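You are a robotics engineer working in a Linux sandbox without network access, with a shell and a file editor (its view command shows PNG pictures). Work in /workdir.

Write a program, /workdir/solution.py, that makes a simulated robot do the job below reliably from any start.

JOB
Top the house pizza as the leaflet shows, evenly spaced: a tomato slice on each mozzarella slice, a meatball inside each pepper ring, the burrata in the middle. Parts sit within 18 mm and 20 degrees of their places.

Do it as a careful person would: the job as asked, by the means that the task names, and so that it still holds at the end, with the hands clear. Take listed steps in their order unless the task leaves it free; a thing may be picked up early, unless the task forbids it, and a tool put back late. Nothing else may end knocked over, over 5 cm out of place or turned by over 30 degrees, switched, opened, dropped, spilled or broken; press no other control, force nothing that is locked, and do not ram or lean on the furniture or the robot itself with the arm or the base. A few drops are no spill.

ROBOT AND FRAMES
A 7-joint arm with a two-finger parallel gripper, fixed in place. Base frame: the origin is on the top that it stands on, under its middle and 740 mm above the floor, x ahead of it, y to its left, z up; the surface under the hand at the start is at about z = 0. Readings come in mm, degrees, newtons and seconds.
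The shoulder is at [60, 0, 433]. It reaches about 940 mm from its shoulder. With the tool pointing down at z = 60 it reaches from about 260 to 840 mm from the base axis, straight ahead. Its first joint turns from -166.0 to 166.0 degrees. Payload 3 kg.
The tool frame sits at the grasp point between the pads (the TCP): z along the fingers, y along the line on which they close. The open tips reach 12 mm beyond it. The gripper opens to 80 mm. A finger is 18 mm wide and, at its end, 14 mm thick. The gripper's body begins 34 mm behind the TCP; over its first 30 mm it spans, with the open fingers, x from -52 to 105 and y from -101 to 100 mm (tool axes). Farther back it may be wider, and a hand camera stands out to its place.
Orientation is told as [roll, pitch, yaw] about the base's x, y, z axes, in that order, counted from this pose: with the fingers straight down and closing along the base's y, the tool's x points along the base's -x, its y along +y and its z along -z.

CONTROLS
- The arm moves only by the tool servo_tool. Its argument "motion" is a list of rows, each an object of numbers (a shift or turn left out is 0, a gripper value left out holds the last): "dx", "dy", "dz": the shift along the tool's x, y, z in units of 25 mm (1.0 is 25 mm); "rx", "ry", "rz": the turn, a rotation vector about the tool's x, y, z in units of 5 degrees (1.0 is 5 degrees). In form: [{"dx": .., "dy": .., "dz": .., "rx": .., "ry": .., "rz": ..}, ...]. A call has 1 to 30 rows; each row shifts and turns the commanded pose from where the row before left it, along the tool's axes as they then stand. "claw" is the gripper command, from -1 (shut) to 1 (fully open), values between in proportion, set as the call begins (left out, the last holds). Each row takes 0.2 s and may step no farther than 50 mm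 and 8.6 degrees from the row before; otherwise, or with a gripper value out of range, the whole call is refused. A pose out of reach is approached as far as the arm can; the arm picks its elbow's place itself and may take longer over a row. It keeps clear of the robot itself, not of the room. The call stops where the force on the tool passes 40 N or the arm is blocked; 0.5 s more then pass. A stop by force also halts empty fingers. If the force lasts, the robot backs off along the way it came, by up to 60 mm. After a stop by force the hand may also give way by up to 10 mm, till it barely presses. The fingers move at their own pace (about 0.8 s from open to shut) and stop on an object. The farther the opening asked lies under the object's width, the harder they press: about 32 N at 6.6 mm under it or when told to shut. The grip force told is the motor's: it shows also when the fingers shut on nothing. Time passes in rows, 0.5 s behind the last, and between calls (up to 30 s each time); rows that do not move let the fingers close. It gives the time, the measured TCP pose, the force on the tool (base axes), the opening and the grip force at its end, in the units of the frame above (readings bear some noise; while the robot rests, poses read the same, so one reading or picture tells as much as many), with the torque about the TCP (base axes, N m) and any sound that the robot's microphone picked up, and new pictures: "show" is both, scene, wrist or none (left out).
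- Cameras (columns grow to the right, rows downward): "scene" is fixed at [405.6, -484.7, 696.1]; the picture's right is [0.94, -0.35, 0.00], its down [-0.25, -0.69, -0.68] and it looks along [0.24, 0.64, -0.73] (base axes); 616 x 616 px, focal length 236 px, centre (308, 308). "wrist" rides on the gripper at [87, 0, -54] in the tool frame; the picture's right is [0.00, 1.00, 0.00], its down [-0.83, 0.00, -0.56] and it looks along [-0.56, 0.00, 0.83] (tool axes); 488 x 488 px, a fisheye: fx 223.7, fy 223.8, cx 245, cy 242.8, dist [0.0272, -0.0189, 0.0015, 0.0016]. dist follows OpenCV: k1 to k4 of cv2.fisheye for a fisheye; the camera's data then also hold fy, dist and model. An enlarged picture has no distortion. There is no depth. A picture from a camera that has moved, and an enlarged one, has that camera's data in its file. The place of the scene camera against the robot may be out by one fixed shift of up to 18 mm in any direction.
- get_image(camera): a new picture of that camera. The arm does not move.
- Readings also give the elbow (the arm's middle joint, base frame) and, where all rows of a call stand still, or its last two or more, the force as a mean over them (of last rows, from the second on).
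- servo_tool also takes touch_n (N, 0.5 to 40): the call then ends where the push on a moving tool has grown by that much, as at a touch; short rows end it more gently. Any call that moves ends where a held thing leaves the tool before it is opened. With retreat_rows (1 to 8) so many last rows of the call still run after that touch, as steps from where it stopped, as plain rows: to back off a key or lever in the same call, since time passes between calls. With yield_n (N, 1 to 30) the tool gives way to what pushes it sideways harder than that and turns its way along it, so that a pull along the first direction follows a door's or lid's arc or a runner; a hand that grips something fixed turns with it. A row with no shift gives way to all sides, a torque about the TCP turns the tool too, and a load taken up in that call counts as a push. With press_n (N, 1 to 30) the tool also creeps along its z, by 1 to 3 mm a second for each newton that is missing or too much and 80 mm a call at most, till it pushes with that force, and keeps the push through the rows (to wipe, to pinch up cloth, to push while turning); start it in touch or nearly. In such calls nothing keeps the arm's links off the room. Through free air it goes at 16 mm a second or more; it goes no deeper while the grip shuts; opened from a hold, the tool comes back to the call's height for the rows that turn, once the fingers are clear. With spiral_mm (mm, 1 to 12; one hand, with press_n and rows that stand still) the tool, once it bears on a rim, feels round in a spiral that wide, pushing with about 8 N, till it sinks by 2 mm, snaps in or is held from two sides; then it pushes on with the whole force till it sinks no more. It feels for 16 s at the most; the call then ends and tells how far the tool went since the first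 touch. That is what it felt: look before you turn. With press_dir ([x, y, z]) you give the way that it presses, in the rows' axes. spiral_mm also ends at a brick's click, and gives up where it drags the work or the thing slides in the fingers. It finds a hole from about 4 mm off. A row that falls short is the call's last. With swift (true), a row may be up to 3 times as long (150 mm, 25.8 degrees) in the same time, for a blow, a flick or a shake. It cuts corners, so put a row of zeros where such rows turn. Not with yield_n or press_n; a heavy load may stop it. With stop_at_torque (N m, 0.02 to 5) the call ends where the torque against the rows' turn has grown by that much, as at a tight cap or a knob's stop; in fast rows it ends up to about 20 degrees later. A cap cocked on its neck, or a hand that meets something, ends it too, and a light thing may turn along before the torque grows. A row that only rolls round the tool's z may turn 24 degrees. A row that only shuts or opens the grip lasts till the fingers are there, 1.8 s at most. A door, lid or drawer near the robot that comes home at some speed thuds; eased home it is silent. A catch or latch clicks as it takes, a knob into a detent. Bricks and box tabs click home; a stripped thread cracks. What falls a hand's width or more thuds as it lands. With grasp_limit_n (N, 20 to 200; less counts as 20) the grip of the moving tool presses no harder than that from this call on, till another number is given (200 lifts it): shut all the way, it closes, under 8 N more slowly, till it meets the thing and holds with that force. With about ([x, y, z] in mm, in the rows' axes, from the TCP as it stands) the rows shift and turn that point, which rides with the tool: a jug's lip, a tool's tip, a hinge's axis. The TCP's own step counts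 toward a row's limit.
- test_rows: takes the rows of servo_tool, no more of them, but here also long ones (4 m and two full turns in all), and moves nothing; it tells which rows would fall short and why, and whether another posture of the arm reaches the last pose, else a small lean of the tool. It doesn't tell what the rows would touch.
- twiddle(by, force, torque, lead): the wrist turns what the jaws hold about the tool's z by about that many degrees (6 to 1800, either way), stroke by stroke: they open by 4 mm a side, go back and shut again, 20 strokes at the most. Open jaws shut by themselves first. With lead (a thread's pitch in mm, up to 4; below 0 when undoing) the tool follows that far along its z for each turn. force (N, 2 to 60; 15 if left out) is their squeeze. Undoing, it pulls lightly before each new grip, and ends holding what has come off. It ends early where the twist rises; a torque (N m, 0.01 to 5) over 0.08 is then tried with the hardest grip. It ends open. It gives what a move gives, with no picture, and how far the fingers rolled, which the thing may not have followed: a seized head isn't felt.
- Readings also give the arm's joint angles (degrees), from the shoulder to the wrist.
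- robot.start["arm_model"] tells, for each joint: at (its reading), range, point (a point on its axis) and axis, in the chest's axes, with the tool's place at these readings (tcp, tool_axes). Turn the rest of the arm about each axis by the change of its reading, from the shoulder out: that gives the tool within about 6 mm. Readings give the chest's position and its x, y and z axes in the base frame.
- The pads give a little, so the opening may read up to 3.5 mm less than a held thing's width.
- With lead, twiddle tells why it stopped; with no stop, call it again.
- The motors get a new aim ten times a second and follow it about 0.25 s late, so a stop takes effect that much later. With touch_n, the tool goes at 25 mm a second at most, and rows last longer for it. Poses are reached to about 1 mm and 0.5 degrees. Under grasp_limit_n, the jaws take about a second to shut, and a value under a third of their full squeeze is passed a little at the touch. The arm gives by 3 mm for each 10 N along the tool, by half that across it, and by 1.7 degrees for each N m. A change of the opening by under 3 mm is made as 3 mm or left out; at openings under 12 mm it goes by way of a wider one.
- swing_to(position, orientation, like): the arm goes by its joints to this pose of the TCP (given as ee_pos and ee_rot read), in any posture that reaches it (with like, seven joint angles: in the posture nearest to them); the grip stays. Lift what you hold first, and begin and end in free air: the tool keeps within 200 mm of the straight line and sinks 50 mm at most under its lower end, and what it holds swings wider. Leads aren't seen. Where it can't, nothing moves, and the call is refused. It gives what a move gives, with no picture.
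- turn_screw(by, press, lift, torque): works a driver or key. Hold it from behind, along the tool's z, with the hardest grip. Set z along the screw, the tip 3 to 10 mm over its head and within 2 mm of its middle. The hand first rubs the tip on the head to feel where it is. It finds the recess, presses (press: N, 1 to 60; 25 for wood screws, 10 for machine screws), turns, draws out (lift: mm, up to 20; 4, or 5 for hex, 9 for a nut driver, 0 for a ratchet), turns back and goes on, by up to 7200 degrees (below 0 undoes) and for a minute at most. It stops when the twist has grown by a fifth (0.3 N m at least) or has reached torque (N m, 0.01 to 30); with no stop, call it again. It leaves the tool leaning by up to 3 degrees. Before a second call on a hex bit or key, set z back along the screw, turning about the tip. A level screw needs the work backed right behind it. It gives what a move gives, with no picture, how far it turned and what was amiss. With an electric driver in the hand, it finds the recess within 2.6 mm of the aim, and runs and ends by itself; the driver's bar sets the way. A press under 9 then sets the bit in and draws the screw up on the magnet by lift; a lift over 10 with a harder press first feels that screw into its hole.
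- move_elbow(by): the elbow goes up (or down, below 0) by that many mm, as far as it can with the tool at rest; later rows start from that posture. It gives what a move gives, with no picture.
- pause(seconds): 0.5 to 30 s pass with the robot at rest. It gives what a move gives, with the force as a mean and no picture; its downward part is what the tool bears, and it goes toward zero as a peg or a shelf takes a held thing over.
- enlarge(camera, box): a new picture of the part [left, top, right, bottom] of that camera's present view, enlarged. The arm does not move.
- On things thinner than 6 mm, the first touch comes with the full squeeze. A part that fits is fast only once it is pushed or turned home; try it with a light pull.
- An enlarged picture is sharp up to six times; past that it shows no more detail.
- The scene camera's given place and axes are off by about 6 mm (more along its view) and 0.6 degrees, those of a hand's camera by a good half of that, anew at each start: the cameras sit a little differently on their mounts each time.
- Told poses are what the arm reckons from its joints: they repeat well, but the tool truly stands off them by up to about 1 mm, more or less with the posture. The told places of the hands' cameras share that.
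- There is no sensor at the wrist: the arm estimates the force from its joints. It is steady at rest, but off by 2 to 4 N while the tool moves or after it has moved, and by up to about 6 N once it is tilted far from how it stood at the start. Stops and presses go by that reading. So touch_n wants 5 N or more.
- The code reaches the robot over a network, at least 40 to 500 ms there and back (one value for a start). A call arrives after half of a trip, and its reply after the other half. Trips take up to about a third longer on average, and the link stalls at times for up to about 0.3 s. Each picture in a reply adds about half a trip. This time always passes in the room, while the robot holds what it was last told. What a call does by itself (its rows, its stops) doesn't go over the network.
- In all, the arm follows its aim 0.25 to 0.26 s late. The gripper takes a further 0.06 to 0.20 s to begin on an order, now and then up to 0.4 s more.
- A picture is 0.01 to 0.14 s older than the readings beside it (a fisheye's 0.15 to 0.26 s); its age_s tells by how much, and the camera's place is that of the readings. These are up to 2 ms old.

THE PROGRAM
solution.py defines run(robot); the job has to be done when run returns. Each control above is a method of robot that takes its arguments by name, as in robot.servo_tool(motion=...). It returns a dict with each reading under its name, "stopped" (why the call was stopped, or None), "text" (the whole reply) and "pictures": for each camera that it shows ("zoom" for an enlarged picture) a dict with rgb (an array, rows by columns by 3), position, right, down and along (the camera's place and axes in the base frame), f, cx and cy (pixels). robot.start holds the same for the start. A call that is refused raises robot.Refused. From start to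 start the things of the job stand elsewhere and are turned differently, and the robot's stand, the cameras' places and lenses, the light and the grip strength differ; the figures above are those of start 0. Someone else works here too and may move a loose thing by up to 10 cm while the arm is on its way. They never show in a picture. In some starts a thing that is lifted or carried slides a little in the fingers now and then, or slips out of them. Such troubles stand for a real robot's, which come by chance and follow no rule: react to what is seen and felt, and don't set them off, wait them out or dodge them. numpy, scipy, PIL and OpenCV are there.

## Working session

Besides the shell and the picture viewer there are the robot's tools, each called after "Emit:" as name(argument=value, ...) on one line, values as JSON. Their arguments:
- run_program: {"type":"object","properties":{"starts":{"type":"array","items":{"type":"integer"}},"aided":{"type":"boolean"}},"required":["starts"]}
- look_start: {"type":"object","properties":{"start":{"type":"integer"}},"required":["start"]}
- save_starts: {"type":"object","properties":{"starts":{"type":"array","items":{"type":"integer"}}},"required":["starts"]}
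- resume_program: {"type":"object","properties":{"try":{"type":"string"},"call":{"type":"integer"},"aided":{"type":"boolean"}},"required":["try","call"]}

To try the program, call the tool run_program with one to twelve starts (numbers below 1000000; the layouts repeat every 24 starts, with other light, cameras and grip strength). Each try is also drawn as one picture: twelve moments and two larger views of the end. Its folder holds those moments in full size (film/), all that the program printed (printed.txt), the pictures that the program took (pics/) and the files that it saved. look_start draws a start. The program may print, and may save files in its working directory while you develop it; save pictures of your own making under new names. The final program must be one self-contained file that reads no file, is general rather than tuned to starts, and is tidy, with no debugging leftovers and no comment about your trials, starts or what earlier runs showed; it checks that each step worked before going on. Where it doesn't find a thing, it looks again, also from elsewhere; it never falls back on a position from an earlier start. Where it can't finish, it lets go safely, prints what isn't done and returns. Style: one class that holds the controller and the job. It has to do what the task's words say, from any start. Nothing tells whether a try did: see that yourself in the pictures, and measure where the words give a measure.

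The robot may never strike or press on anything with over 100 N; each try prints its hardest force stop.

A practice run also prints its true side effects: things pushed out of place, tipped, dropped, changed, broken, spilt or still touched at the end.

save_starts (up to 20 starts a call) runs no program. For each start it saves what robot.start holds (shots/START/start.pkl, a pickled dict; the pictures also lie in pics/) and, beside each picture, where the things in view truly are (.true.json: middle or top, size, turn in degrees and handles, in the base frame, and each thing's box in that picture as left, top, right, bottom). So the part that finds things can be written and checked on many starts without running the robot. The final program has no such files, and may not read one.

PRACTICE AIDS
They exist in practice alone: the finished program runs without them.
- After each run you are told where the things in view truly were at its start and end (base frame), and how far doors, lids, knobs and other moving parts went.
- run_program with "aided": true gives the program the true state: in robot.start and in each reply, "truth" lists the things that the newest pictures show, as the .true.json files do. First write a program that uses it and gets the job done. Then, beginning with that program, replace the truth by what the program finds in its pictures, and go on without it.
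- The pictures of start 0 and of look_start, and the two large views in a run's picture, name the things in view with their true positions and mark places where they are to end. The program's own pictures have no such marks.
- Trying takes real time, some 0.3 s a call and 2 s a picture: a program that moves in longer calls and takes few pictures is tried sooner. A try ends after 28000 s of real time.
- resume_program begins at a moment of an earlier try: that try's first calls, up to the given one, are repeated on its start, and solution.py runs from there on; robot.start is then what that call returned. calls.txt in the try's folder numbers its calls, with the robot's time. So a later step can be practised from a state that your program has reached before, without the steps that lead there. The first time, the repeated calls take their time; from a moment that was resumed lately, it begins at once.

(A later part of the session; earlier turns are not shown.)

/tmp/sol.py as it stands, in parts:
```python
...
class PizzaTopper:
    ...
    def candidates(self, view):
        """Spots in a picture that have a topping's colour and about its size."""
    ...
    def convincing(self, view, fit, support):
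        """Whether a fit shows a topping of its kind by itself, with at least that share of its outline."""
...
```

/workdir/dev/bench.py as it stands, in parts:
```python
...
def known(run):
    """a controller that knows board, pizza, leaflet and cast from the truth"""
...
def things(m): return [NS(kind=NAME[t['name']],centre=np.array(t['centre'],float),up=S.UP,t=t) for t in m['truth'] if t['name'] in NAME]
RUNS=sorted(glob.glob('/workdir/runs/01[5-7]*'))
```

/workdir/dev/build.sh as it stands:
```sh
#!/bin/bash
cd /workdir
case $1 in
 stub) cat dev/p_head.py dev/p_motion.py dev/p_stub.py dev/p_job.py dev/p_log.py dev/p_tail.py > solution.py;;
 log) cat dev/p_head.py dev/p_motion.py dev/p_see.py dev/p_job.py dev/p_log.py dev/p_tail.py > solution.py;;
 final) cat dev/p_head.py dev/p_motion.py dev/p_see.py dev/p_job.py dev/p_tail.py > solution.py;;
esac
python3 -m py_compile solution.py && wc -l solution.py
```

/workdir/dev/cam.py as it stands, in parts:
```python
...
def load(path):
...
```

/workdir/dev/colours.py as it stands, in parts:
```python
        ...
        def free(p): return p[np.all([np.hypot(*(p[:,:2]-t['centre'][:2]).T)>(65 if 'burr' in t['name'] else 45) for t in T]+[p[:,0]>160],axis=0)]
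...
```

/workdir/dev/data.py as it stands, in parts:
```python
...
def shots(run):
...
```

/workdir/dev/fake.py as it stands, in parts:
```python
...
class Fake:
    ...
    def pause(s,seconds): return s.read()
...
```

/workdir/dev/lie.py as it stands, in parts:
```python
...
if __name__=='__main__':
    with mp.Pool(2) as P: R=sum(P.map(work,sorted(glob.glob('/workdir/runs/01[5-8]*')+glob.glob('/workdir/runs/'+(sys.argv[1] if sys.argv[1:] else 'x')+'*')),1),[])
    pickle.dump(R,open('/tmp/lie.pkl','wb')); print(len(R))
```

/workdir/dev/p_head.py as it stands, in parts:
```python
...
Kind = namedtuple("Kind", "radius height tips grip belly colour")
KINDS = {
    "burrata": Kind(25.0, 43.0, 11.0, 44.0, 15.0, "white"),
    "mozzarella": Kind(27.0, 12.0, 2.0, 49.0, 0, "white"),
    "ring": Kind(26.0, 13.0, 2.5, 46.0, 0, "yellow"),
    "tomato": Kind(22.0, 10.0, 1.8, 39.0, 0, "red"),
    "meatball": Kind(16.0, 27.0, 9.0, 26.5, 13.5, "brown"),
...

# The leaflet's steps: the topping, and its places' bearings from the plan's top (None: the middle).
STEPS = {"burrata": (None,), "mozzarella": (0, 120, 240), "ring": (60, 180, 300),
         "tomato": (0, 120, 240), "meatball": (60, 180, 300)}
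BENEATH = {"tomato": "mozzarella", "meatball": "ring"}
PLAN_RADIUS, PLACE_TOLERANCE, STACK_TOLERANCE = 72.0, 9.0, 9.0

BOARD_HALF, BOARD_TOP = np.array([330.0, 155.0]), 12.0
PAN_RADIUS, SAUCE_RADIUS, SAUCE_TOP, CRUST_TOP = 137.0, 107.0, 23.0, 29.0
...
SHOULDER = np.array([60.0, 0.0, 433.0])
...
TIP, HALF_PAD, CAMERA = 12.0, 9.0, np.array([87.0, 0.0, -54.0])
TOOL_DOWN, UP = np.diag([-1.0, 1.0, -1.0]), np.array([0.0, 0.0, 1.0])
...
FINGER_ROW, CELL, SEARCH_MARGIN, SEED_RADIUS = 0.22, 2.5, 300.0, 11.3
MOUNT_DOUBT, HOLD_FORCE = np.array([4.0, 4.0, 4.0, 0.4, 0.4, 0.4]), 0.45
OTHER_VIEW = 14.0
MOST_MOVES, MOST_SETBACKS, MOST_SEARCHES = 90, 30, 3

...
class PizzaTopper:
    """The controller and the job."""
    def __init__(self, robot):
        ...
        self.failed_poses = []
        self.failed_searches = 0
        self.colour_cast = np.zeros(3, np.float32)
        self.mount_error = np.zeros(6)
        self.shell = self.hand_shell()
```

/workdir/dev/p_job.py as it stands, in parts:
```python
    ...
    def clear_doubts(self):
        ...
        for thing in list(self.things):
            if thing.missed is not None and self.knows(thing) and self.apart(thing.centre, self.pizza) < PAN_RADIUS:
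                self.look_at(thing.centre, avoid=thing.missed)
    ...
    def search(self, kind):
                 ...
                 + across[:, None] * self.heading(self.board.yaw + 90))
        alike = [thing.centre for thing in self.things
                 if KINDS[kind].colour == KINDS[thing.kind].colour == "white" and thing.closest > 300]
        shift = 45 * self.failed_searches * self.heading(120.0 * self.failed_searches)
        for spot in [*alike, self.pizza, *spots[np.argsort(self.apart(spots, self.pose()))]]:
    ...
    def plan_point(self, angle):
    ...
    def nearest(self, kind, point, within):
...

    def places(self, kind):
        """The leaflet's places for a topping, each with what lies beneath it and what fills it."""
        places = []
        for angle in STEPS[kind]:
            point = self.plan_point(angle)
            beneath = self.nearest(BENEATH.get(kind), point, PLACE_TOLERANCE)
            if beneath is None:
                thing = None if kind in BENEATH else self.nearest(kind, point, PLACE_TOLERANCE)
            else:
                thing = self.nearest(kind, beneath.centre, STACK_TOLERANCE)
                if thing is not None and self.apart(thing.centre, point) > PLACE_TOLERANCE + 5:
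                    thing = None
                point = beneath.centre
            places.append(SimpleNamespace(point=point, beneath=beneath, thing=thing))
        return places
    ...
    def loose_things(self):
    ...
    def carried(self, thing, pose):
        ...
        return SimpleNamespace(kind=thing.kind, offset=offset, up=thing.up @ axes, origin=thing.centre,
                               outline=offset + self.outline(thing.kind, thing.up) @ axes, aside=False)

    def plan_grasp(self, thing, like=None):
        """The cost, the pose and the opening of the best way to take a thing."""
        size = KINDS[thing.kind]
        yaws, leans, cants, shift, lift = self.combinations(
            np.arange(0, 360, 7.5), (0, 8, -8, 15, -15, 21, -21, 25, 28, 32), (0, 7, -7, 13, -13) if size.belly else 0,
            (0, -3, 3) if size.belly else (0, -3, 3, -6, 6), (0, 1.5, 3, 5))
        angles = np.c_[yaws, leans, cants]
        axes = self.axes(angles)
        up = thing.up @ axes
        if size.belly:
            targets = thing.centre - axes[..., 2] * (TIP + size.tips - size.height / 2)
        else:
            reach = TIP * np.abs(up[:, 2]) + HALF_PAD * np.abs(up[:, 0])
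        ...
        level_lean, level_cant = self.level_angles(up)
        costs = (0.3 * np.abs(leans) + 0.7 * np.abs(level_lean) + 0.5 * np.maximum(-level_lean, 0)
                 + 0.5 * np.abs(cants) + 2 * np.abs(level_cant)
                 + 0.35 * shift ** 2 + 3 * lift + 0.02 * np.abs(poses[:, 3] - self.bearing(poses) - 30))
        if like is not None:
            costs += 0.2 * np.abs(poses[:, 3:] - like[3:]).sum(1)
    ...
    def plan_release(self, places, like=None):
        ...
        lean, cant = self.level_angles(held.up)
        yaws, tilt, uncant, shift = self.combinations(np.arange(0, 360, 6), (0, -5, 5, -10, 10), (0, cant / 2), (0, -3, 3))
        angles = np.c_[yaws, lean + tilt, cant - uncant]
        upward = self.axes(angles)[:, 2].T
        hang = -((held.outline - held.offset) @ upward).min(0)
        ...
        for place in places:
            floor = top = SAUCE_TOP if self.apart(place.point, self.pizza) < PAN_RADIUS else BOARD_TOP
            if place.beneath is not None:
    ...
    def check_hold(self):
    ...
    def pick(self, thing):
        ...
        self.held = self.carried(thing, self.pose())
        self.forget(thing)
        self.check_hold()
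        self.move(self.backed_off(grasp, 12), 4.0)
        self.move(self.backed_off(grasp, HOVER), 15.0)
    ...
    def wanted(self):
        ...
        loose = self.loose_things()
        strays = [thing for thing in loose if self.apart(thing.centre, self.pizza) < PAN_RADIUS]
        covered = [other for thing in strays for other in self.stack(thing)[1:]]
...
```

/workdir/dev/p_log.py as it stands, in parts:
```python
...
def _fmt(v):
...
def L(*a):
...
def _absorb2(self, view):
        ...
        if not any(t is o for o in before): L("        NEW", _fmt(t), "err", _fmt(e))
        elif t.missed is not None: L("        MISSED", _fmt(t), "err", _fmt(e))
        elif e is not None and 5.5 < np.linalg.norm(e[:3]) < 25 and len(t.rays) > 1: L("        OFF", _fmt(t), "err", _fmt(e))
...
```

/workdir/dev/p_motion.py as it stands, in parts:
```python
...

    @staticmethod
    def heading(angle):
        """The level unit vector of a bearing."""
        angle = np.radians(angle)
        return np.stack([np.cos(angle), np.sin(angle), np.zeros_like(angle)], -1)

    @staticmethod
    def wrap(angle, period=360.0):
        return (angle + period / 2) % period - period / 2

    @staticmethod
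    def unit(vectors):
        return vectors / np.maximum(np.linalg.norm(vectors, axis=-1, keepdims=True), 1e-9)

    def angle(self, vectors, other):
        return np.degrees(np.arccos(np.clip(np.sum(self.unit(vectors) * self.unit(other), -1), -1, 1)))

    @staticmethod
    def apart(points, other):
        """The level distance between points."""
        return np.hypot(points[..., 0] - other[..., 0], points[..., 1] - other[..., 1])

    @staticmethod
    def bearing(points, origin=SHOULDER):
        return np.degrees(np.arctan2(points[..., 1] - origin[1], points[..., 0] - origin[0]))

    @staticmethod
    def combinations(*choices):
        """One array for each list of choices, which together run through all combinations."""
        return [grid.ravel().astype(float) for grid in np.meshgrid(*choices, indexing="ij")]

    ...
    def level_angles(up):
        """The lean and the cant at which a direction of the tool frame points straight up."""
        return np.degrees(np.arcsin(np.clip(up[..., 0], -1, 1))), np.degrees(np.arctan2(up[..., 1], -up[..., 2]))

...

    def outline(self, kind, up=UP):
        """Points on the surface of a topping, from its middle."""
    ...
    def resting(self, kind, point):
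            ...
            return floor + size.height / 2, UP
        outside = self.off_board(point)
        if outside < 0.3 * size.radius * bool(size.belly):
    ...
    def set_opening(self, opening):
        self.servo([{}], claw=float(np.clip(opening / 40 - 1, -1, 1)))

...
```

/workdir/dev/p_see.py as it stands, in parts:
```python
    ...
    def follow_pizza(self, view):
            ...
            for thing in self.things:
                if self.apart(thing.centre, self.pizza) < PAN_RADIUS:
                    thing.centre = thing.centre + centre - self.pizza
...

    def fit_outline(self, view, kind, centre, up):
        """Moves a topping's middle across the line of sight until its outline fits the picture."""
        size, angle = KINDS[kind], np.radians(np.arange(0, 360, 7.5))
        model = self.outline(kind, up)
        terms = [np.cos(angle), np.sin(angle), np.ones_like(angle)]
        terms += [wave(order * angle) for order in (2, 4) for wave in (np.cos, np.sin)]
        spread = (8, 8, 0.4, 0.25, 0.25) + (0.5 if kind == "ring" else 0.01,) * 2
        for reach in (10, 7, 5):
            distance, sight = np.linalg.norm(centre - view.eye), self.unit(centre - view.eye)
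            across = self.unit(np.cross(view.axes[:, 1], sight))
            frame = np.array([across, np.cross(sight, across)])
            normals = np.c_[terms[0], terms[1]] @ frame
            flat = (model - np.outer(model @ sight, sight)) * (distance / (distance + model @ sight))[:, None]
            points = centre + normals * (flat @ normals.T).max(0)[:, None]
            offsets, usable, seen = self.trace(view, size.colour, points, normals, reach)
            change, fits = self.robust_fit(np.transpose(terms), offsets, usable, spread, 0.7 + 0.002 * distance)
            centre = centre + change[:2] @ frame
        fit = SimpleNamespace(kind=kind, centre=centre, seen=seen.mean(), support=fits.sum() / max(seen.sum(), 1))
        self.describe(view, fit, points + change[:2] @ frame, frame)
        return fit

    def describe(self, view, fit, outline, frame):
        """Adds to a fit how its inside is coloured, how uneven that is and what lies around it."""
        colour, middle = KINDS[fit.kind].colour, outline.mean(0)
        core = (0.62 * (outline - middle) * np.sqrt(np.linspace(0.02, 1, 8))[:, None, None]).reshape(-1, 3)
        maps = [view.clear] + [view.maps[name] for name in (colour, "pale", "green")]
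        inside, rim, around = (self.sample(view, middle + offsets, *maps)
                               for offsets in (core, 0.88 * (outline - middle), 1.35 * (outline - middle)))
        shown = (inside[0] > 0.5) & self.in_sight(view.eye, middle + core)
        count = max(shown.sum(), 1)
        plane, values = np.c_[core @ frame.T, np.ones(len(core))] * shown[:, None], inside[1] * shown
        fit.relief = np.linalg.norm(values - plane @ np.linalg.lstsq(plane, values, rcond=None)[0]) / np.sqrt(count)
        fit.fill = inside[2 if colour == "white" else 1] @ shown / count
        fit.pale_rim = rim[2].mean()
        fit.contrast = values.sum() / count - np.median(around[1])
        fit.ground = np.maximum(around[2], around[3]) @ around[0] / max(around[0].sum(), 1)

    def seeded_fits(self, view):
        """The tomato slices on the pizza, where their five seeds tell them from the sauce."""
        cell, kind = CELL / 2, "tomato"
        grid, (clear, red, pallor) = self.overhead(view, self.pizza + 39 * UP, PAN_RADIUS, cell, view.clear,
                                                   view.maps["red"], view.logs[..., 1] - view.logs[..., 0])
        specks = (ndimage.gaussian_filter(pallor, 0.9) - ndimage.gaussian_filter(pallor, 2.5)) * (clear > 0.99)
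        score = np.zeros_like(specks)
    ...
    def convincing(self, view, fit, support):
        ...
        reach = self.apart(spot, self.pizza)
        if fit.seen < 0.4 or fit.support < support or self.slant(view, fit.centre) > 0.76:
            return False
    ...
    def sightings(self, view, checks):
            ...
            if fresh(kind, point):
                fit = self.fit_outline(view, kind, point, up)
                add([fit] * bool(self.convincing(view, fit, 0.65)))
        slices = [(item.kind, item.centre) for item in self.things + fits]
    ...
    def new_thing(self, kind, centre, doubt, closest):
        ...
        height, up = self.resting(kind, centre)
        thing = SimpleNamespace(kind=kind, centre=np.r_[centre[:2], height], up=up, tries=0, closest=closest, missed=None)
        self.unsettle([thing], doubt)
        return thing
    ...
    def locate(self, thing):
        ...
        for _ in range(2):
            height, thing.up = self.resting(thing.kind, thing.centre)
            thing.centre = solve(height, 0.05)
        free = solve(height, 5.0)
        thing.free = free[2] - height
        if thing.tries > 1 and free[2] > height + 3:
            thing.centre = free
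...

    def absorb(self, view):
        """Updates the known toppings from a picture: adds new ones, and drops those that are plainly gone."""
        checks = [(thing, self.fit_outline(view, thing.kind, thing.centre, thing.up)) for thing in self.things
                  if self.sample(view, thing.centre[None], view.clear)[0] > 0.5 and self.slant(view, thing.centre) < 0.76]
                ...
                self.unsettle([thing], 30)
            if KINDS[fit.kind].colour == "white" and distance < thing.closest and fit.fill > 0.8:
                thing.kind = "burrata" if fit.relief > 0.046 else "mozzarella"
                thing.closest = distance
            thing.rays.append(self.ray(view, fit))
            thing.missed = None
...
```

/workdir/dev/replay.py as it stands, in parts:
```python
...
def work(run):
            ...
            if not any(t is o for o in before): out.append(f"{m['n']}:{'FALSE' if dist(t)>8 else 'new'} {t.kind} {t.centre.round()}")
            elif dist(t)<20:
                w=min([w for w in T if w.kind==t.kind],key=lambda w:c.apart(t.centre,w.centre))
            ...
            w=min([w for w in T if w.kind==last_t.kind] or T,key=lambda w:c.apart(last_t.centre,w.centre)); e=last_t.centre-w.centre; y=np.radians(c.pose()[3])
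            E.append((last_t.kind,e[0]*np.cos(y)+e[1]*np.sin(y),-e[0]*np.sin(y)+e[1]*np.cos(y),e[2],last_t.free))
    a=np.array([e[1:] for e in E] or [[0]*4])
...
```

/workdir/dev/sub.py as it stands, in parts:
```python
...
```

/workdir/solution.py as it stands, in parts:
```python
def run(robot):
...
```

```bash
cd /workdir/dev; cat > e1.py <<'E'
from sub import *
sub('p_head.py',
('''    "mozzarella": Kind(27.0, 12.0, 2.0, 49.0, 0, "white"),''','''    "mozzarella": Kind(27.0, 12.0, 2.0, 48.0, 0, "white"),'''),
('''Kind(22.0, 10.0, 1.8, 39.0, 0, "red")''','''Kind(22.0, 10.0, 1.8, 38.5, 0, "red")'''),
('''
# The leaflet's steps''','''# The balls' profiles as (radius, height), from the flat foot upward.
PROFILES = {"burrata": ((15.5, 0), (24, 6.5), (25, 18), (20.5, 31), (9.5, 40), (3, 43)),
            "meatball": ((9.3, 0), (14.5, 5), (16, 13), (14.2, 20.5), (6, 27))}

# The leaflet's steps'''),
('''MOUNT_DOUBT, HOLD_FORCE = np.array([4.0, 4.0, 4.0, 0.4, 0.4, 0.4]), 0.45
OTHER_VIEW = 14.0
MOST_MOVES, MOST_SETBACKS, MOST_SEARCHES = 90, 30, 3''','''MOUNT_DOUBT, HOLD_FORCE, GRIP_LIMIT = np.array([4.0, 4.0, 4.0, 0.4, 0.4, 0.4]), 0.45, 20
RIGHTING_LEANS = np.arange(-32, 53, 6)
OTHER_VIEW = 14.0
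MOST_MOVES, MOST_SETBACKS, MOST_SEARCHES, MOST_RIGHTINGS = 90, 30, 3, 6'''),
('''        self.failed_searches = 0
''','''        self.failed_searches = 0
        self.rightings = 0
'''))
sub('p_motion.py',
('''np.degrees(np.arcsin(np.clip(up[..., 0], -1, 1))), np.degrees(np.arctan2(up[..., 1], -up[..., 2]))''',
 '''np.degrees(np.arctan2(up[..., 0], -up[..., 2])), np.degrees(np.arcsin(np.clip(up[..., 1], -1, 1)))'''),
('''claw=float(np.clip(opening / 40 - 1, -1, 1)))''','''claw=float(np.clip(opening / 40 - 1, -1, 1)), grasp_limit_n=GRIP_LIMIT)'''))
between('p_motion.py','    def outline(','        outside = self.off_board(point)','''    @staticmethod
    def profile(kind):
        """The radii of a topping, and their heights from its middle."""
        size = KINDS[kind]
        radii, heights = np.transpose(PROFILES.get(kind, ((size.radius, 0), (size.radius, size.height))))
        return radii, heights - size.height / 2

    def outline(self, kind, up=UP):
        """Points on the surface of a topping, from its middle."""
        radii, heights = self.profile(kind)
        points = radii[:, None] * self.heading(np.arange(0, 360, 10))[:, None] + heights[:, None] * UP
        turn = Rotation.from_rotvec(self.unit(np.cross(UP, up)) * self.angle(UP, up), degrees=True)
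        return turn.apply(points.reshape(-1, 3))

    def on_pizza(self, point):
        return self.pizza is not None and self.apart(point, self.pizza) < PAN_RADIUS

    def floor(self, point):
        """The height of the pizza, the board or the table at a point."""
        return SAUCE_TOP if self.on_pizza(point) else BOARD_TOP * (self.off_board(point) < 0)

    def resting(self, kind, point, tipped=None):
        """The height of a topping's middle where it lies, and its own up direction (known if it is tipped)."""
        size = KINDS[kind]
        if tipped is not None:
            return self.floor(point) - self.outline(kind, tipped)[:, 2].min(), tipped
        if self.on_pizza(point):
            stacked = kind == "tomato" and self.nearest("mozzarella", point, 25) is not None
            return SAUCE_TOP + stacked * KINDS["mozzarella"].height + size.height / 2, UP
''')
sub('p_see.py',
('''        size, angle = KINDS[kind], np.radians(np.arange(0, 360, 7.5))
        model = self.outline(kind, up)
        terms = [np.cos(angle), np.sin(angle), np.ones_like(angle)]
        terms += [wave(order * angle) for order in (2, 4) for wave in (np.cos, np.sin)]
        spread = (8, 8, 0.4, 0.25, 0.25) + (0.5 if kind == "ring" else 0.01,) * 2
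        for reach in (10, 7, 5):
            distance, sight = np.linalg.norm(centre - view.eye), self.unit(centre - view.eye)
            across = self.unit(np.cross(view.axes[:, 1], sight))
            frame = np.array([across, np.cross(sight, across)])
            normals = np.c_[terms[0], terms[1]] @ frame
            flat = (model - np.outer(model @ sight, sight)) * (distance / (distance + model @ sight))[:, None]
            points = centre + normals * (flat @ normals.T).max(0)[:, None]
            offsets, usable, seen = self.trace(view, size.colour, points, normals, reach)
            change, fits = self.robust_fit(np.transpose(terms), offsets, usable, spread, 0.7 + 0.002 * distance)
            centre = centre + change[:2] @ frame
        fit = SimpleNamespace(kind=kind, centre=centre, seen=seen.mean(), support=fits.sum() / max(seen.sum(), 1))
        self.describe(view, fit, points + change[:2] @ frame, frame)
        return fit
''','''        model = self.outline(kind, up)
        spread = (8, 8, 0.4, 0.25, 0.25) + (0.5 if kind == "ring" else 0.01,) * 2
        for reach in (10, 7, 5):
            distance, sight = np.linalg.norm(centre - view.eye), self.unit(centre - view.eye)
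            frame = self.across_sight(view, centre)
            normals = WAVES[:, :2] @ frame
            flat = (model - np.outer(model @ sight, sight)) * (distance / (distance + model @ sight))[:, None]
            points = centre + normals * self.radii_within((flat @ normals.T).max(0))[:, None]
            offsets, usable, seen = self.trace(view, KINDS[kind].colour, points, normals, reach)
            change, fits = self.robust_fit(WAVES, offsets, usable, spread, 0.7 + 0.002 * distance)
            centre = centre + change[:2] @ frame
        fit = SimpleNamespace(kind=kind, centre=centre, seen=seen.mean(), support=fits.sum() / max(seen.sum(), 1))
        self.describe(view, fit, points + change[:2] @ frame, frame)
        return fit

    def tipped_axis(self, view, ball, centre):
        """The up direction of a ball whose outline shows it on its side; None for any other outline."""
        size, normals = KINDS[ball], WAVES[:, :2] @ self.across_sight(view, centre)
        offsets, usable, _ = self.trace(view, size.colour, centre + 0.92 * size.radius * normals, normals,
                                        0.4 * size.radius)
        if usable.mean() < 0.8:
            return None
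        hat = WAVES[usable, :3] @ np.linalg.pinv(WAVES[usable, :3])

        def misfit(kind, ups):
            radii, heights = self.profile(kind)
            along = (ups @ normals.T)[..., None]
            model = self.radii_within((radii * np.sqrt(np.maximum(1 - along ** 2, 0)) + heights * along).max(-1))
            errors = (offsets - model)[:, usable] / (0.08 * size.radius)
            errors -= errors @ hat
            for _ in range(6):
                errors -= np.clip(errors, -1, 1) @ hat
            return np.minimum(errors ** 2, 1).mean(1)

        tilts, bearings = self.combinations((0, 15, 30, 60, 75, 90, 105, 120, 135), np.arange(0, 360, 7.5))
        level, rise, _ = self.heading(90 - tilts).T
        ups = level[:, None] * self.heading(bearings) + rise[:, None] * UP
        misfits = misfit(ball, ups)
        upright = min(misfits[tilts < 45].min(), misfit("mozzarella", UP[None])[0] if ball == "burrata" else 1)
        return ups[misfits.argmin()] if misfits.min() < min(upright - 0.06, 0.3) else None

    def fit_topping(self, view, kind, centre, up):
        """Fits a topping's outline, and fits it anew if it turns out to be a ball on its side."""
        fit = self.fit_outline(view, kind, centre, up)
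        ball = next((name for name in PROFILES if KINDS[name].colour == KINDS[kind].colour), None)
        slant = self.slant(view, fit.centre)
        if (ball is None or fit.fill < 0.8 or slant > 0.55 or np.linalg.norm(fit.centre - view.eye) > 290
                or self.nearest("ring", fit.centre, 20) is not None):
            return fit
        tipped = self.tipped_axis(view, ball, fit.centre)
        if tipped is not None:
            fit = self.fit_outline(view, ball, self.settle(ball, view.eye, fit.centre)[0], tipped)
        if tipped is not None or slant < 0.25:
            fit.tipped = tipped
        return fit
'''),
('''    def fit_outline(''','''    def across_sight(self, view, point):
        """Two unit vectors square to each other and to the line of sight to a point."""
        sight = self.unit(point - view.eye)
        across = self.unit(np.cross(view.axes[:, 1], sight))
        return np.array([across, np.cross(sight, across)])

    @staticmethod
    def radii_within(extents):
        """The radii of the convex outline that extends this far in each direction of the compass."""
        return (extents[..., None, :] / np.maximum(WAVES[:, :2] @ WAVES[:, :2].T, 1e-3)).min(-1)

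    def fit_outline('''),
('''                fit = self.fit_outline(view, kind, point, up)
                add(''','''                fit = self.fit_topping(view, kind, point, up)
                add('''),
('''        thing = SimpleNamespace(kind=kind, centre=np.r_[centre[:2], height], up=up, tries=0, closest=closest, missed=None)
''','''        thing = SimpleNamespace(kind=kind, centre=np.r_[centre[:2], height], up=up, tipped=None, tries=0,
                                closest=closest, missed=None)
'''),
('''self.resting(thing.kind, thing.centre)
            thing.centre = solve''','''self.resting(thing.kind, thing.centre, thing.tipped)
            thing.centre = solve'''),
('''        thing.free = free[2] - height
''',''),
('''(thing, self.fit_outline(view, thing.kind, thing.centre, thing.up))''','''(thing, self.fit_topping(view, thing.kind, thing.centre, thing.up))'''),
('''            if KINDS[fit.kind].colour == "white" and distance < thing.closest and fit.fill > 0.8:
                thing.kind = "burrata" if fit.relief > 0.046 else "mozzarella"
                thing.closest = distance
''','''            self.identify(thing, fit, distance)
'''),
('''    def absorb(''','''    def identify(self, thing, fit, distance):
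        """Notes whether a ball is tipped, and tells a burrata from a mozzarella slice by that or by its knot."""
        tipped = getattr(fit, "tipped", thing.tipped) if self.rightings < MOST_RIGHTINGS else None
        if (tipped is None) != (thing.tipped is None):
            self.unsettle([thing], 10)
        thing.tipped = tipped
        if KINDS[fit.kind].colour == "white" and tipped is not None:
            thing.kind, thing.closest = "burrata", np.inf
        elif KINDS[fit.kind].colour == "white" and distance < thing.closest and fit.fill > 0.8:
            thing.kind, thing.closest = "burrata" if fit.relief > 0.046 else "mozzarella", distance

    def absorb('''))
sub('p_head.py',('''RIGHTING_LEANS''','''# For the directions of a compass around an outline: how a shift, a swelling and two kinds of bulge move it.
COMPASS = np.radians(np.arange(0, 360, 7.5))
WAVES = np.transpose([wave(order * COMPASS) for order in (1, 0, 2, 4) for wave in (np.cos, np.sin)[:1 + bool(order)]])
RIGHTING_LEANS'''))
sub('p_job.py',
('''        alike = [thing.centre for thing in self.things
                 if KINDS[kind].colour == KINDS[thing.kind].colour == "white" and thing.closest > 300]
''','''        spots = spots[self.apart(spots, SHOULDER) > 170]
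        alike = [thing.centre for thing in self.loose_things()
                 if KINDS[kind].colour == KINDS[thing.kind].colour == "white"]
'''),
('''self.knows(thing) and self.apart(thing.centre, self.pizza) < PAN_RADIUS:''','''self.knows(thing) and self.on_pizza(thing.centre):'''),
('''        places = []
        for angle in STEPS[kind]:
            point = self.plan_point(angle)
            beneath = self.nearest(BENEATH.get(kind), point, PLACE_TOLERANCE)
            if beneath is None:
                thing = None if kind in BENEATH else self.nearest(kind, point, PLACE_TOLERANCE)
            else:
                thing = self.nearest(kind, beneath.centre, STACK_TOLERANCE)
                if thing is not None and self.apart(thing.centre, point) > PLACE_TOLERANCE + 5:
                    thing = None
                point = beneath.centre
''','''        places = []
        for angle in STEPS[kind]:
            point = self.plan_point(angle)
            beneath = self.seated(BENEATH.get(kind), point)
            if beneath is None:
                thing = None if kind in BENEATH else self.seated(kind, point)
            else:
                thing = self.seated(kind, beneath.centre)
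                if thing is not self.seated(kind, point, PLACE_TOLERANCE + 5):
                    thing = None
                point = beneath.centre
'''),
('''    def places(''','''    def seated(self, kind, point, within=PLACE_TOLERANCE):
        """The topping that sits upright at a point; one that was once found amiss has to sit closer."""
        thing = self.nearest(kind, point, within)
        if thing is None or thing.tipped is not None or (thing.tries and self.apart(thing.centre, point) > within - 3):
            return None
        return thing

    def places('''),
('''thing.up) @ axes, aside=False)''','''thing.up) @ axes,
                               aside=thing.tipped is not None)'''),
('''        """The cost, the pose and the opening of the best way to take a thing."""
        size = KINDS[thing.kind]
        yaws, leans, cants, shift, lift = self.combinations(
            np.arange(0, 360, 7.5), (0, 8, -8, 15, -15, 21, -21, 25, 28, 32), (0, 7, -7, 13, -13) if size.belly else 0,
            (0, -3, 3) if size.belly else (0, -3, 3, -6, 6), (0, 1.5, 3, 5))
''','''        """The cost, the pose and the opening of the best way to take a thing.

        A tipped ball is taken with the hand leaning one way, so that leaning the other way rights it.
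        """
        size = KINDS[thing.kind]
        yaws, leans, cants, shift, lift = self.combinations(
            np.arange(0, 360, 7.5), GRASP_LEANS if thing.tipped is None else RIGHTING_LEANS,
            (0, 7, -7, 13, -13) if size.belly and thing.tipped is None else 0,
            (0, -3, 3) if size.belly else (0, -3, 3, -6, 6), (0, 1.5, 3, 5, 7) if size.belly else (0, 1.5, 3, 5))
'''),
('''            targets = thing.centre - axes[..., 2] * (TIP + size.tips - size.height / 2)
''','''            belly = thing.centre + thing.up * (size.belly - size.height / 2)
            targets = belly - axes[..., 2] * (TIP + size.tips - size.belly)
'''),
('''        costs = (0.3 * np.abs(leans) + 0.7 * np.abs(level_lean) + 0.5 * np.maximum(-level_lean, 0)
                 + 0.5 * np.abs(cants) + 2 * np.abs(level_cant)
                 + 0.35 * shift ** 2 + 3 * lift + 0.02 * np.abs(poses[:, 3] - self.bearing(poses) - 30))
''','''        if thing.tipped is None:
            costs = 0.3 * np.abs(leans) + 0.7 * np.abs(level_lean) + 0.5 * np.maximum(-level_lean, 0)
        else:
            costs = 0.1 * np.abs(leans) + np.abs(level_lean - np.clip(level_lean, *RIGHTING_LEANS[[1, -2]]))
        costs += (0.5 * np.abs(cants) + 2 * np.abs(level_cant) + 0.35 * shift ** 2 + 3 * lift
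                  + 0.02 * np.abs(poses[:, 3] - self.bearing(poses) - 30))
'''),
('''        yaws, tilt, uncant, shift = self.combinations(np.arange(0, 360, 6), (0, -5, 5, -10, 10), (0, cant / 2), (0, -3, 3))
        angles = np.c_[yaws, lean + tilt, cant - uncant]
''','''        tilts = RIGHTING_LEANS - lean if abs(lean) > 35 else (0, -5, 5, -10, 10)
        yaws, tilt, uncant, shift = self.combinations(np.arange(0, 360, 6), tilts, (0, cant / 2), (0, -3, 3))
        angles = np.c_[yaws, lean + tilt, cant - uncant]
'''),
('''floor = top = SAUCE_TOP if self.apart(place.point, self.pizza) < PAN_RADIUS else BOARD_TOP''','''floor = top = self.floor(place.point)'''),
('''        self.forget(thing)
        self.check_hold()
''','''        self.rightings += self.held.aside
        self.forget(thing)
        self.check_hold()
'''),
('''for thing in loose if self.apart(thing.centre, self.pizza) < PAN_RADIUS]''','''for thing in loose if self.on_pizza(thing.centre)]'''))
sub('p_head.py',('PLAN_RADIUS, PLACE_TOLERANCE, STACK_TOLERANCE = 72.0, 9.0, 9.0','PLAN_RADIUS, PLACE_TOLERANCE = 72.0, 9.0'),
('RIGHTING_LEANS = np.arange(-32, 53, 6)','GRASP_LEANS, RIGHTING_LEANS = (0, 8, -8, 15, -15, 21, -21, 25, 28, 32), np.arange(-32, 53, 6)'))
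sub('p_see.py',('if self.apart(thing.centre, self.pizza) < PAN_RADIUS:','if self.on_pizza(thing.centre):'))
sub('replay.py',(',last_t.free))',',0))'),("""            elif dist(t)<20:""","""            elif t.tipped is not None and not getattr(t,'toldt',0): t.toldt=1; out.append(f"{m['n']}:TIPPED {t.kind} {t.centre.round()} {t.tipped.round(2)}")
            elif dist(t)<20:"""))
sub('bench.py',("01[5-7]*","01[5-8]*"))
sub('p_log.py',('''        elif t.missed is not None:''','''        elif t.tipped is not None: L("        TIPPED", _fmt(t), _fmt(t.tipped), "err", _fmt(e))
        elif t.missed is not None:'''))
E
python3 e1.py && OMP_NUM_THREADS=1 python3 replay.py 2>&1 | cut -c1-170
```

```text
/015_start1 8s n=13 mean [ 1.2 -0.8 -0.3] max [2.1 2.6 0.5] board [ 1.4 -0.4] 0.2 pizza [ 1.4 -0.4] mount [ 0.58 -3.88  3.53  0.18 -0.25  0.09]
     0.24s grasp mean [-0.6 -0.5 -0.3  0. ] max [1.5 1.3 0.5 0. ] mount [ 0.88 -3.8   1.48  0.05 -0.27  0.08]
/015_start4 7s n=13 mean [ 3.4 -1.2 -0.3] max [5.3 2.3 1.4] board [ 3.4 -1.5] 0.0 pizza [ 3.3 -1.5] mount [ 1.27  1.59 -3.75 -0.14 -0.13  0.38]
     0.25s grasp mean [-0.4  0.3 -0.4  0. ] max [2.6 2.3 2.3 0. ] mount [ 0.86  0.42 -4.36 -0.31 -0.02  0.3 ]
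     6:off mozzarella [520. 546.   6.] [ 5.  0. -0.]
     36:FALSE mozzarella [478. 633.  13.]
     40:new ring [305. 689.  18.]
016_start10 7s n=13 mean [ 0.1 -2.  -0.3] max [1.4 3.8 1.5] board [ 0.2 -1.6] 0.0 pizza [ 0.3 -1.6] mount [-0.85 -0.4   0.53  0.13  0.   -0.07]
     0.21s grasp mean [-1.5 -0.4 -0.2  0. ] max [2.2 1.3 0.5 0. ] mount [-1.53 -0.92 -1.95 -0.1   0.04  0.02]
     46:new tomato [267. 104.  17.]
     64:TIPPED meatball [108. 644.  16.] [-1.  0.  0.]
016_start14 7s n=13 mean [-1.1 -1.1 -0.1] max [3.6 3.5 1.2] board [-3.  -2.1] -0.1 pizza [-1.2 -1.9] mount [ 3.16 -1.08 -1.74  0.1  -0.03 -0.23]
     0.23s grasp mean [-1.1  0.6 -0.2  0. ] max [1.9 1.1 0.5 0. ] mount [ 3.31 -1.12 -2.93  0.02 -0.01 -0.28]
     40:new ring [413.  83.  19.]
016_start22 7s n=13 mean [-1.2 -0.9 -0.3] max [2.3 2.3 0.5] board [-1.7 -1.2] 0.1 pizza [-0.9 -0.8] mount [ 0.28 -1.33  1.08  0.05  0.01 -0.11]
     0.22s grasp mean [ 0.7  0.8 -0.3  0. ] max [1.9 1.4 0.5 0. ] mount [-0.22 -1.93 -0.71 -0.12  0.09 -0.12]
/016_start5 7s n=13 mean [ 0.6 -1.4 -0.1] max [2.5 5.  1.9] board [ 0.7 -1.1] -0.0 pizza [ 0.8 -1.1] mount [ 1.64 -2.56 -2.18  0.08  0.07 -0.14]
     0.32s grasp mean [0. 0. 0. 0.] max [0 0 0 0] mount [ 2.73 -2.   -3.31  0.06  0.   -0.24]
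/016_start8 8s n=13 mean [ 0.9 -1.5 -0.3] max [3.7 3.8 0.5] board [ 0.6 -1.2] -0.1 pizza [ 0.9 -1.3] mount [-2.21 -0.19  9.18 -0.14  0.19 -0.09]
     0.22s grasp mean [-0.4 -1.  -0.4  0. ] max [1.4 2.  2.1 0. ] mount [-2.71 -0.49  9.05 -0.19  0.25 -0.08]
/016_start9 7s n=14 mean [ 0.  -1.3 -0.3] max [2.  3.2 0.6] board [-0.9 -1.2] 0.0 pizza [ 0.1 -1.6] mount [ 2.51  2.38  6.22  0.07 -0.16 -0.06]
     0.23s grasp mean [-1.4 -0.3 -0.3  0. ] max [2.1 1.4 0.7 0. ] mount [ 1.81  3.82  6.21  0.22 -0.14  0.06]
     survey:false mozzarella [ 629. -403.    6.] 643
017_start29 7s n=13 mean [ 0.1  0.3 -0.1] max [1.  1.6 1.1] board [0.  0.4] -0.1 pizza [0.1 0.4] mount [-0.42 -2.6   1.74  0.14  0.36  0.01]
     0.33s grasp mean [0. 0. 0. 0.] max [0 0 0 0] mount [-0.45 -2.95  1.95  0.12  0.36  0.01]
017_start38 7s n=13 mean [ 0.6  0.7 -0.1] max [2.2 4.3 1.3] board [-0.5  0.1] -0.2 pizza [ 0.6 -0.3] mount [ 2.19  1.72  9.05 -0.05  0.17 -0.06]
     0.21s grasp mean [-1.5  0.1 -0.3  0. ] max [3.  1.9 0.5 0. ] mount [ 2.28  0.93  7.26 -0.25  0.24 -0.16]
     35:new ring [473.  21.  19.]
     41:FALSE mozzarella [284. 183.  12.]
017_start46 7s n=13 mean [-0.7 -1.6 -0.3] max [1.5 3.6 0.5] board [-0.7 -1.7] 0.0 pizza [-0.2 -1.3] mount [ 0.6   0.52 -0.23 -0.1   0.28 -0.05]
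     0.23s grasp mean [-0.3  0.6 -0.2  0. ] max [1.3 2.4 0.5 0. ] mount [ 0.81 -0.18 -1.28 -0.24  0.32 -0.13]
     15:new mozzarella [521.  72.  29.]
     24:new mozzarella [ 581. -161.    6.]
017_start69 7s n=13 mean [ 1.1  0.  -0.2] max [2.4 1.1 0.5] board [1.1 0.2] 0.1 pizza [ 1.3 -0.1] mount [-0.94 -1.63  4.92  0.07  0.11  0.18]
     0.22s grasp mean [-0.5 -0.6 -0.3  0. ] max [2.  1.4 0.5 0. ] mount [-1.88 -0.88  3.9   0.08  0.15  0.33]
     survey:false mozzarella [180. 729.  18.] 434
     survey:missing burrata [182. 723.  34.]
     73:new meatball [551. 640.  14.]
018_start14 7s n=14 mean [-1.  -0.9 -0.1] max [3.  3.1 1.2] board [-2.9 -2.1] -0.1 pizza [-1.1 -1.8] mount [ 3.31 -0.82 -2.19  0.1  -0.06 -0.21]
     0.25s grasp mean [-0.9  0.4 -0.2  0. ] max [2.1 1.4 0.5 0. ] mount [ 2.95 -0.62 -3.86  0.02 -0.03 -0.18]
     survey:false burrata [686. 196.  44.] 387
     41:new tomato [482. 195.  40.]
/018_start2 7s n=13 mean [-1.3  0.8 -0.3] max [3.5 2.1 0.5] board [-1.  0.] 0.3 pizza [-1.   1.3] mount [ 3.96 -1.51  0.33  0.02  0.1   0.13]
     0.31s grasp mean [0.9 0.3 3.4 0. ] max [2.3 1.  7.2 0. ] mount [ 3.67 -1.39 -0.94 -0.05  0.15  0.13]
     11:FALSE mozzarella [441. 204.  29.]
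     12:off burrata [441. 186.  45.] [ 2. -6.  1.]
     13:TIPPED burrata [438. 193.  50.] [-0.25  0.93  0.26]
     16:new burrata [401.  93.  37.]
     17:TIPPED burrata [401.  93.  37.] [-0.26  0.97  0.  ]
     18:off burrata [401.  93.  39.] [0. 1. 6.]
018_start22 7s n=13 mean [-1.4 -1.1 -0.3] max [2.5 3.2 0.5] board [-1.8 -1.4] 0.1 pizza [-0.9 -0.9] mount [ 0.15 -1.77  1.42  0.04 -0.02 -0.07]
     0.21s grasp mean [-0.   0.9 -0.3  0. ] max [1.7 2.  0.5 0. ] mount [ 0.73 -1.51 -0.2  -0.03 -0.03 -0.15]
     16:new mozzarella [330.  13.  18.]
/018_start5 7s n=13 mean [ 0.7 -1.3 -0.1] max [2.7 5.1 1.9] board [ 0.5 -1. ] -0.1 pizza [ 0.5 -0.9] mount [ 1.68 -2.38 -2.23  0.1   0.04 -0.1 ]
     0.22s grasp mean [-0.   0.1 -0.2  0. ] max [0.9 2.1 0.6 0. ] mount [ 1.59 -1.76 -3.67  0.06  0.06 -0.08]
     39:new tomato [281. 284.  17.]
burrata 15 [-1.2 -0.1 -0.5  0. ] [1.5 1.3 2.1 0. ]
mozzarella 40 [-0.4 -0.4 -0.   0. ] [0.7 0.8 0.  0. ]
ring 39 [-0.9  0.1 -0.5  0. ] [0.6 0.9 0.  0. ]
tomato 35 [-0.1 -0.2 -0.   0. ] [0.9 0.8 0.  0. ]
meatball 31 [-0.8  0.5 -0.5  0. ] [1.  1.  0.2 0. ]
```

```bash
cd /workdir/dev; cat > e2.py <<'E'
from sub import *
sub('p_head.py',('((15.5, 0), (24, 6.5), (25, 18), (20.5, 31), (9.5, 40), (3, 43))','((15, 0), (23.2, 6.5), (24.2, 18), (20, 31), (9.5, 40), (3, 43))'),
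('((9.3, 0), (14.5, 5), (16, 13), (14.2, 20.5), (6, 27))','((9, 0), (14, 5), (15.4, 13), (13.7, 20.5), (6, 27))'))
sub('p_see.py',('''        return ups[misfits.argmin()] if misfits.min() < min(upright - 0.06, 0.3) else None
''','''        return self.heading(bearings[misfits.argmin()]) if misfits.min() < min(upright - 0.06, 0.3) else None
'''),('"""The up direction of a ball whose outline','"""Where the top of a ball points whose outline'))
E
python3 e2.py; cat > at.py <<'E'
"""at.py run:n:x,y,z ... : crops around points"""
from bench import *
c=S.PizzaTopper(NS(start={})); ims=[]
for a in sys.argv[1:]:
    run,ns,p=a.split(':'); P=np.array(p.split(','),float); M=shots(run)
    for n in ns.split(','):
        pic=cam.load(M[int(n)]['file']); v=c.develop(pic); x,y=c.project(v,P); d=np.linalg.norm(P-v.eye); s=240/(150*pic['f']/d)
        im=cv2.warpAffine(pic['rgb'][...,::-1],np.array([[s,0,120-s*x],[0,s,120-s*y]]),(240,240),flags=cv2.INTER_CUBIC)
        cv2.circle(im,(120,120),2,(255,0,0),-1); cv2.putText(im,f"{run[-7:]} {n} d{d:.0f}",(2,12),0,0.4,(0,255,255),1); ims.append(im)
while len(ims)%5: ims.append(ims[0]*0)
cv2.imwrite('m.png',np.vstack([np.hstack(ims[i:i+5]) for i in range(0,len(ims),5)]))
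E
python3 at.py 015_start4:36:478,633,13 017_start38:41:284,183,12 016_start9:1,2,3,4:629,-403,6 018_start14:2,3,4,5:686,196,44
```

```text
(no output)
```

View /workdir/dev/m.png

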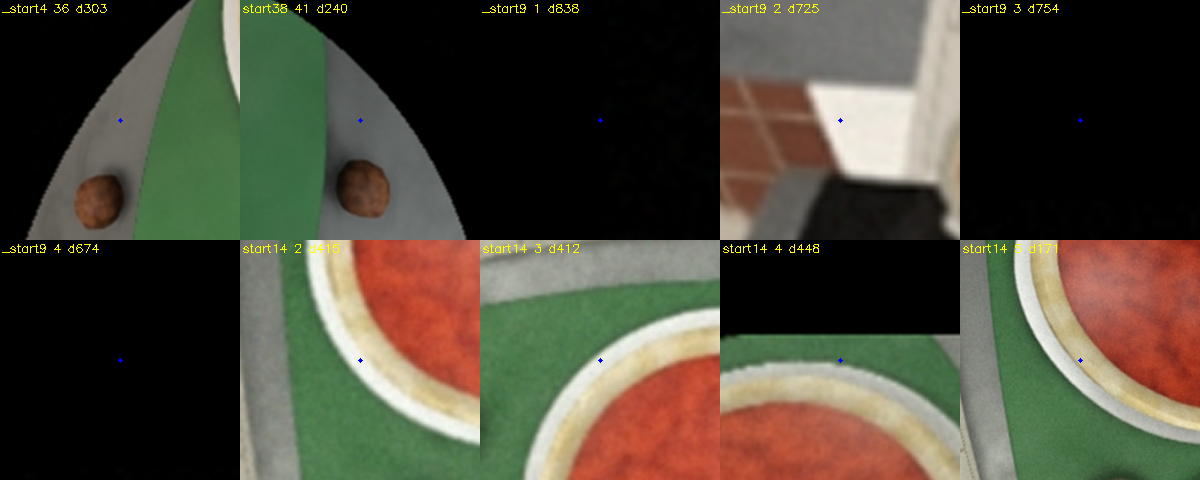

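```bash
cd /workdir/dev; cat > why.py <<'E'
"""why.py run:n:x,y : the fits near a point"""
from bench import *
for a in sys.argv[1:]:
    run,ns,p=a.split(':'); P=np.r_[np.array(p.split(','),float)[:2],20]; c,M=known(run)
    for n in ns.split(','):
        m=M[int(n)]; c.reading=m; v=c.develop(cam.load(m['file']))
        for kind,pt in c.candidates(v):
            pt,up=c.settle(kind,v.eye,pt)
            if c.apart(pt,P)<45:
                f=c.fit_topping(v,kind,pt,up); x,y=c.project(v,f.centre)
                print(run,n,kind,f.centre.round(),'px',round(float(np.hypot(x-244,y-243))),'slant %.2f'%c.slant(v,f.centre),{k:np.round(x,2).tolist() if x is not None else x for k,x in vars(f).items() if k not in('centre','kind')},c.convincing(v,f,0.65))
E
python3 why.py 015_start4:36:478,633,13 017_start38:41:284,183,12 016_start9:2:629,-403,6 018_start14:2,3,4:686,196,44
```

```text
015_start4 36 mozzarella [474. 634.  15.] px 238 slant 0.72 {'seen': 0.4, 'support': 0.74, 'relief': 0.01, 'fill': 1.0, 'pale_rim': 1.0, 'contrast': 0.78, 'ground': 0.8199999928474426} False
017_start38 41 mozzarella [281. 181.  14.] px 238 slant 0.69 {'seen': 0.44, 'support': 0.71, 'relief': 0.03, 'fill': 1.0, 'pale_rim': 1.0, 'contrast': 0.76, 'ground': 0.7099999785423279} True
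017_start38 41 meatball [307. 214.  14.] px 213 slant 0.70 {'seen': 1.0, 'support': 1.0, 'relief': 0.0, 'fill': 1.0, 'pale_rim': 0.0, 'contrast': 1.0, 'ground': 1.0} True
016_start9 2 meatball [ 597. -408.   20.] px 127 slant 0.81 {'seen': 0.81, 'support': 0.51, 'relief': 0.07, 'fill': 0.91, 'pale_rim': 0.009999999776482582, 'contrast': 0.17, 'ground': 0.49000000953674316} False
018_start14 2 mozzarella [695. 209.  31.] px 128 slant 0.26 {'seen': 1.0, 'support': 0.27, 'relief': 0.4, 'fill': 0.66, 'pale_rim': 0.4399999976158142, 'contrast': 1.07, 'ground': 0.6800000071525574} False
018_start14 2 mozzarella [688. 174.  32.] px 146 slant 0.30 {'seen': 1.0, 'support': 0.25, 'relief': 0.43, 'fill': 0.63, 'pale_rim': 0.4099999964237213, 'contrast': 0.93, 'ground': 0.6800000071525574} False
018_start14 3 mozzarella [684. 173.  31.] px 173 slant 0.22 {'seen': 1.0, 'support': 0.31, 'relief': 0.39, 'fill': 0.64, 'pale_rim': 0.4300000071525574, 'contrast': 0.91, 'ground': 0.699999988079071} False
018_start14 4 mozzarella [688. 200.  31.] px 237 slant 0.45 {'seen': 0.38, 'support': 0.72, 'relief': 0.06, 'fill': 1.0, 'pale_rim': 0.46000000834465027, 'contrast': 1.45, 'ground': 0.4399999976158142} False
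```

```bash
cd /workdir/dev; cat > e3.py <<'E'
from sub import *
sub('p_see.py',('''        fit.pale_rim = rim[2].mean()
''','''        fit.framed, fit.pale_rim = inside[0].mean(), rim[2].mean()
'''),('''        if fit.seen < 0.4 or fit.support < support or self.slant(view, fit.centre) > 0.76:''','''        if fit.seen < 0.4 or fit.framed < 0.7 or fit.support < support or self.slant(view, fit.centre) > 0.76:'''))
E
python3 e3.py; OMP_NUM_THREADS=1 python3 replay.py 2>&1 | grep -vE "grasp mean|n=13" | cut -c1-120; bash build.sh log
cat >> ../solution.py <<'E'


_so = PizzaTopper.set_opening
def _so2(self, opening):
    if opening in (38.5, 48.0):
        out = []
        for _ in range(3):
            _so(self, opening); out.append(f"{self.reading['width']}/{self.reading['grasp_force']}")
            self.reading = self.robot.pause(seconds=0.5); out.append(f"{self.reading['width']}/{self.reading['grasp_force']}")
            _so(self, opening + 19)
        L("REPEAT", *out)
    _so(self, opening)
PizzaTopper.set_opening = _so2
E
```

```text
     6:off mozzarella [520. 546.   6.] [ 5.  0. -0.]
     40:new ring [305. 689.  19.]
     46:new tomato [267. 104.  17.]
     64:TIPPED meatball [108. 644.  15.] [-1.  0.  0.]
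     40:new ring [413.  83.  18.]
     35:new ring [473.  21.  19.]
     15:new mozzarella [521.  72.  29.]
     24:new mozzarella [ 581. -161.    6.]
     survey:false mozzarella [180. 728.  18.] 434
     survey:missing burrata [182. 723.  34.]
     73:new meatball [550. 640.  13.]
     41:new tomato [480. 195.  40.]
     12:new burrata [441. 185.  44.]
     13:TIPPED burrata [439. 192.  47.] [-0.26  0.97  0.  ]
     16:new burrata [401.  93.  36.]
     17:TIPPED burrata [401.  93.  36.] [-0.26  0.97  0.  ]
     16:new mozzarella [331.  13.  18.]
     39:new tomato [282. 285.  17.]
burrata 15 [-1.3 -0.1 -0.5  0. ] [1.5 1.4 1.2 0. ]
mozzarella 40 [-0.4 -0.4 -0.   0. ] [0.7 0.8 0.  0. ]
ring 39 [-0.9  0.1 -0.5  0. ] [0.6 0.9 0.  0. ]
tomato 35 [-0.1 -0.2 -0.   0. ] [0.9 0.8 0.  0. ]
meatball 31 [-0.7  0.4 -0.5  0. ] [1.  1.  0.2 0. ]
1452 solution.py
```

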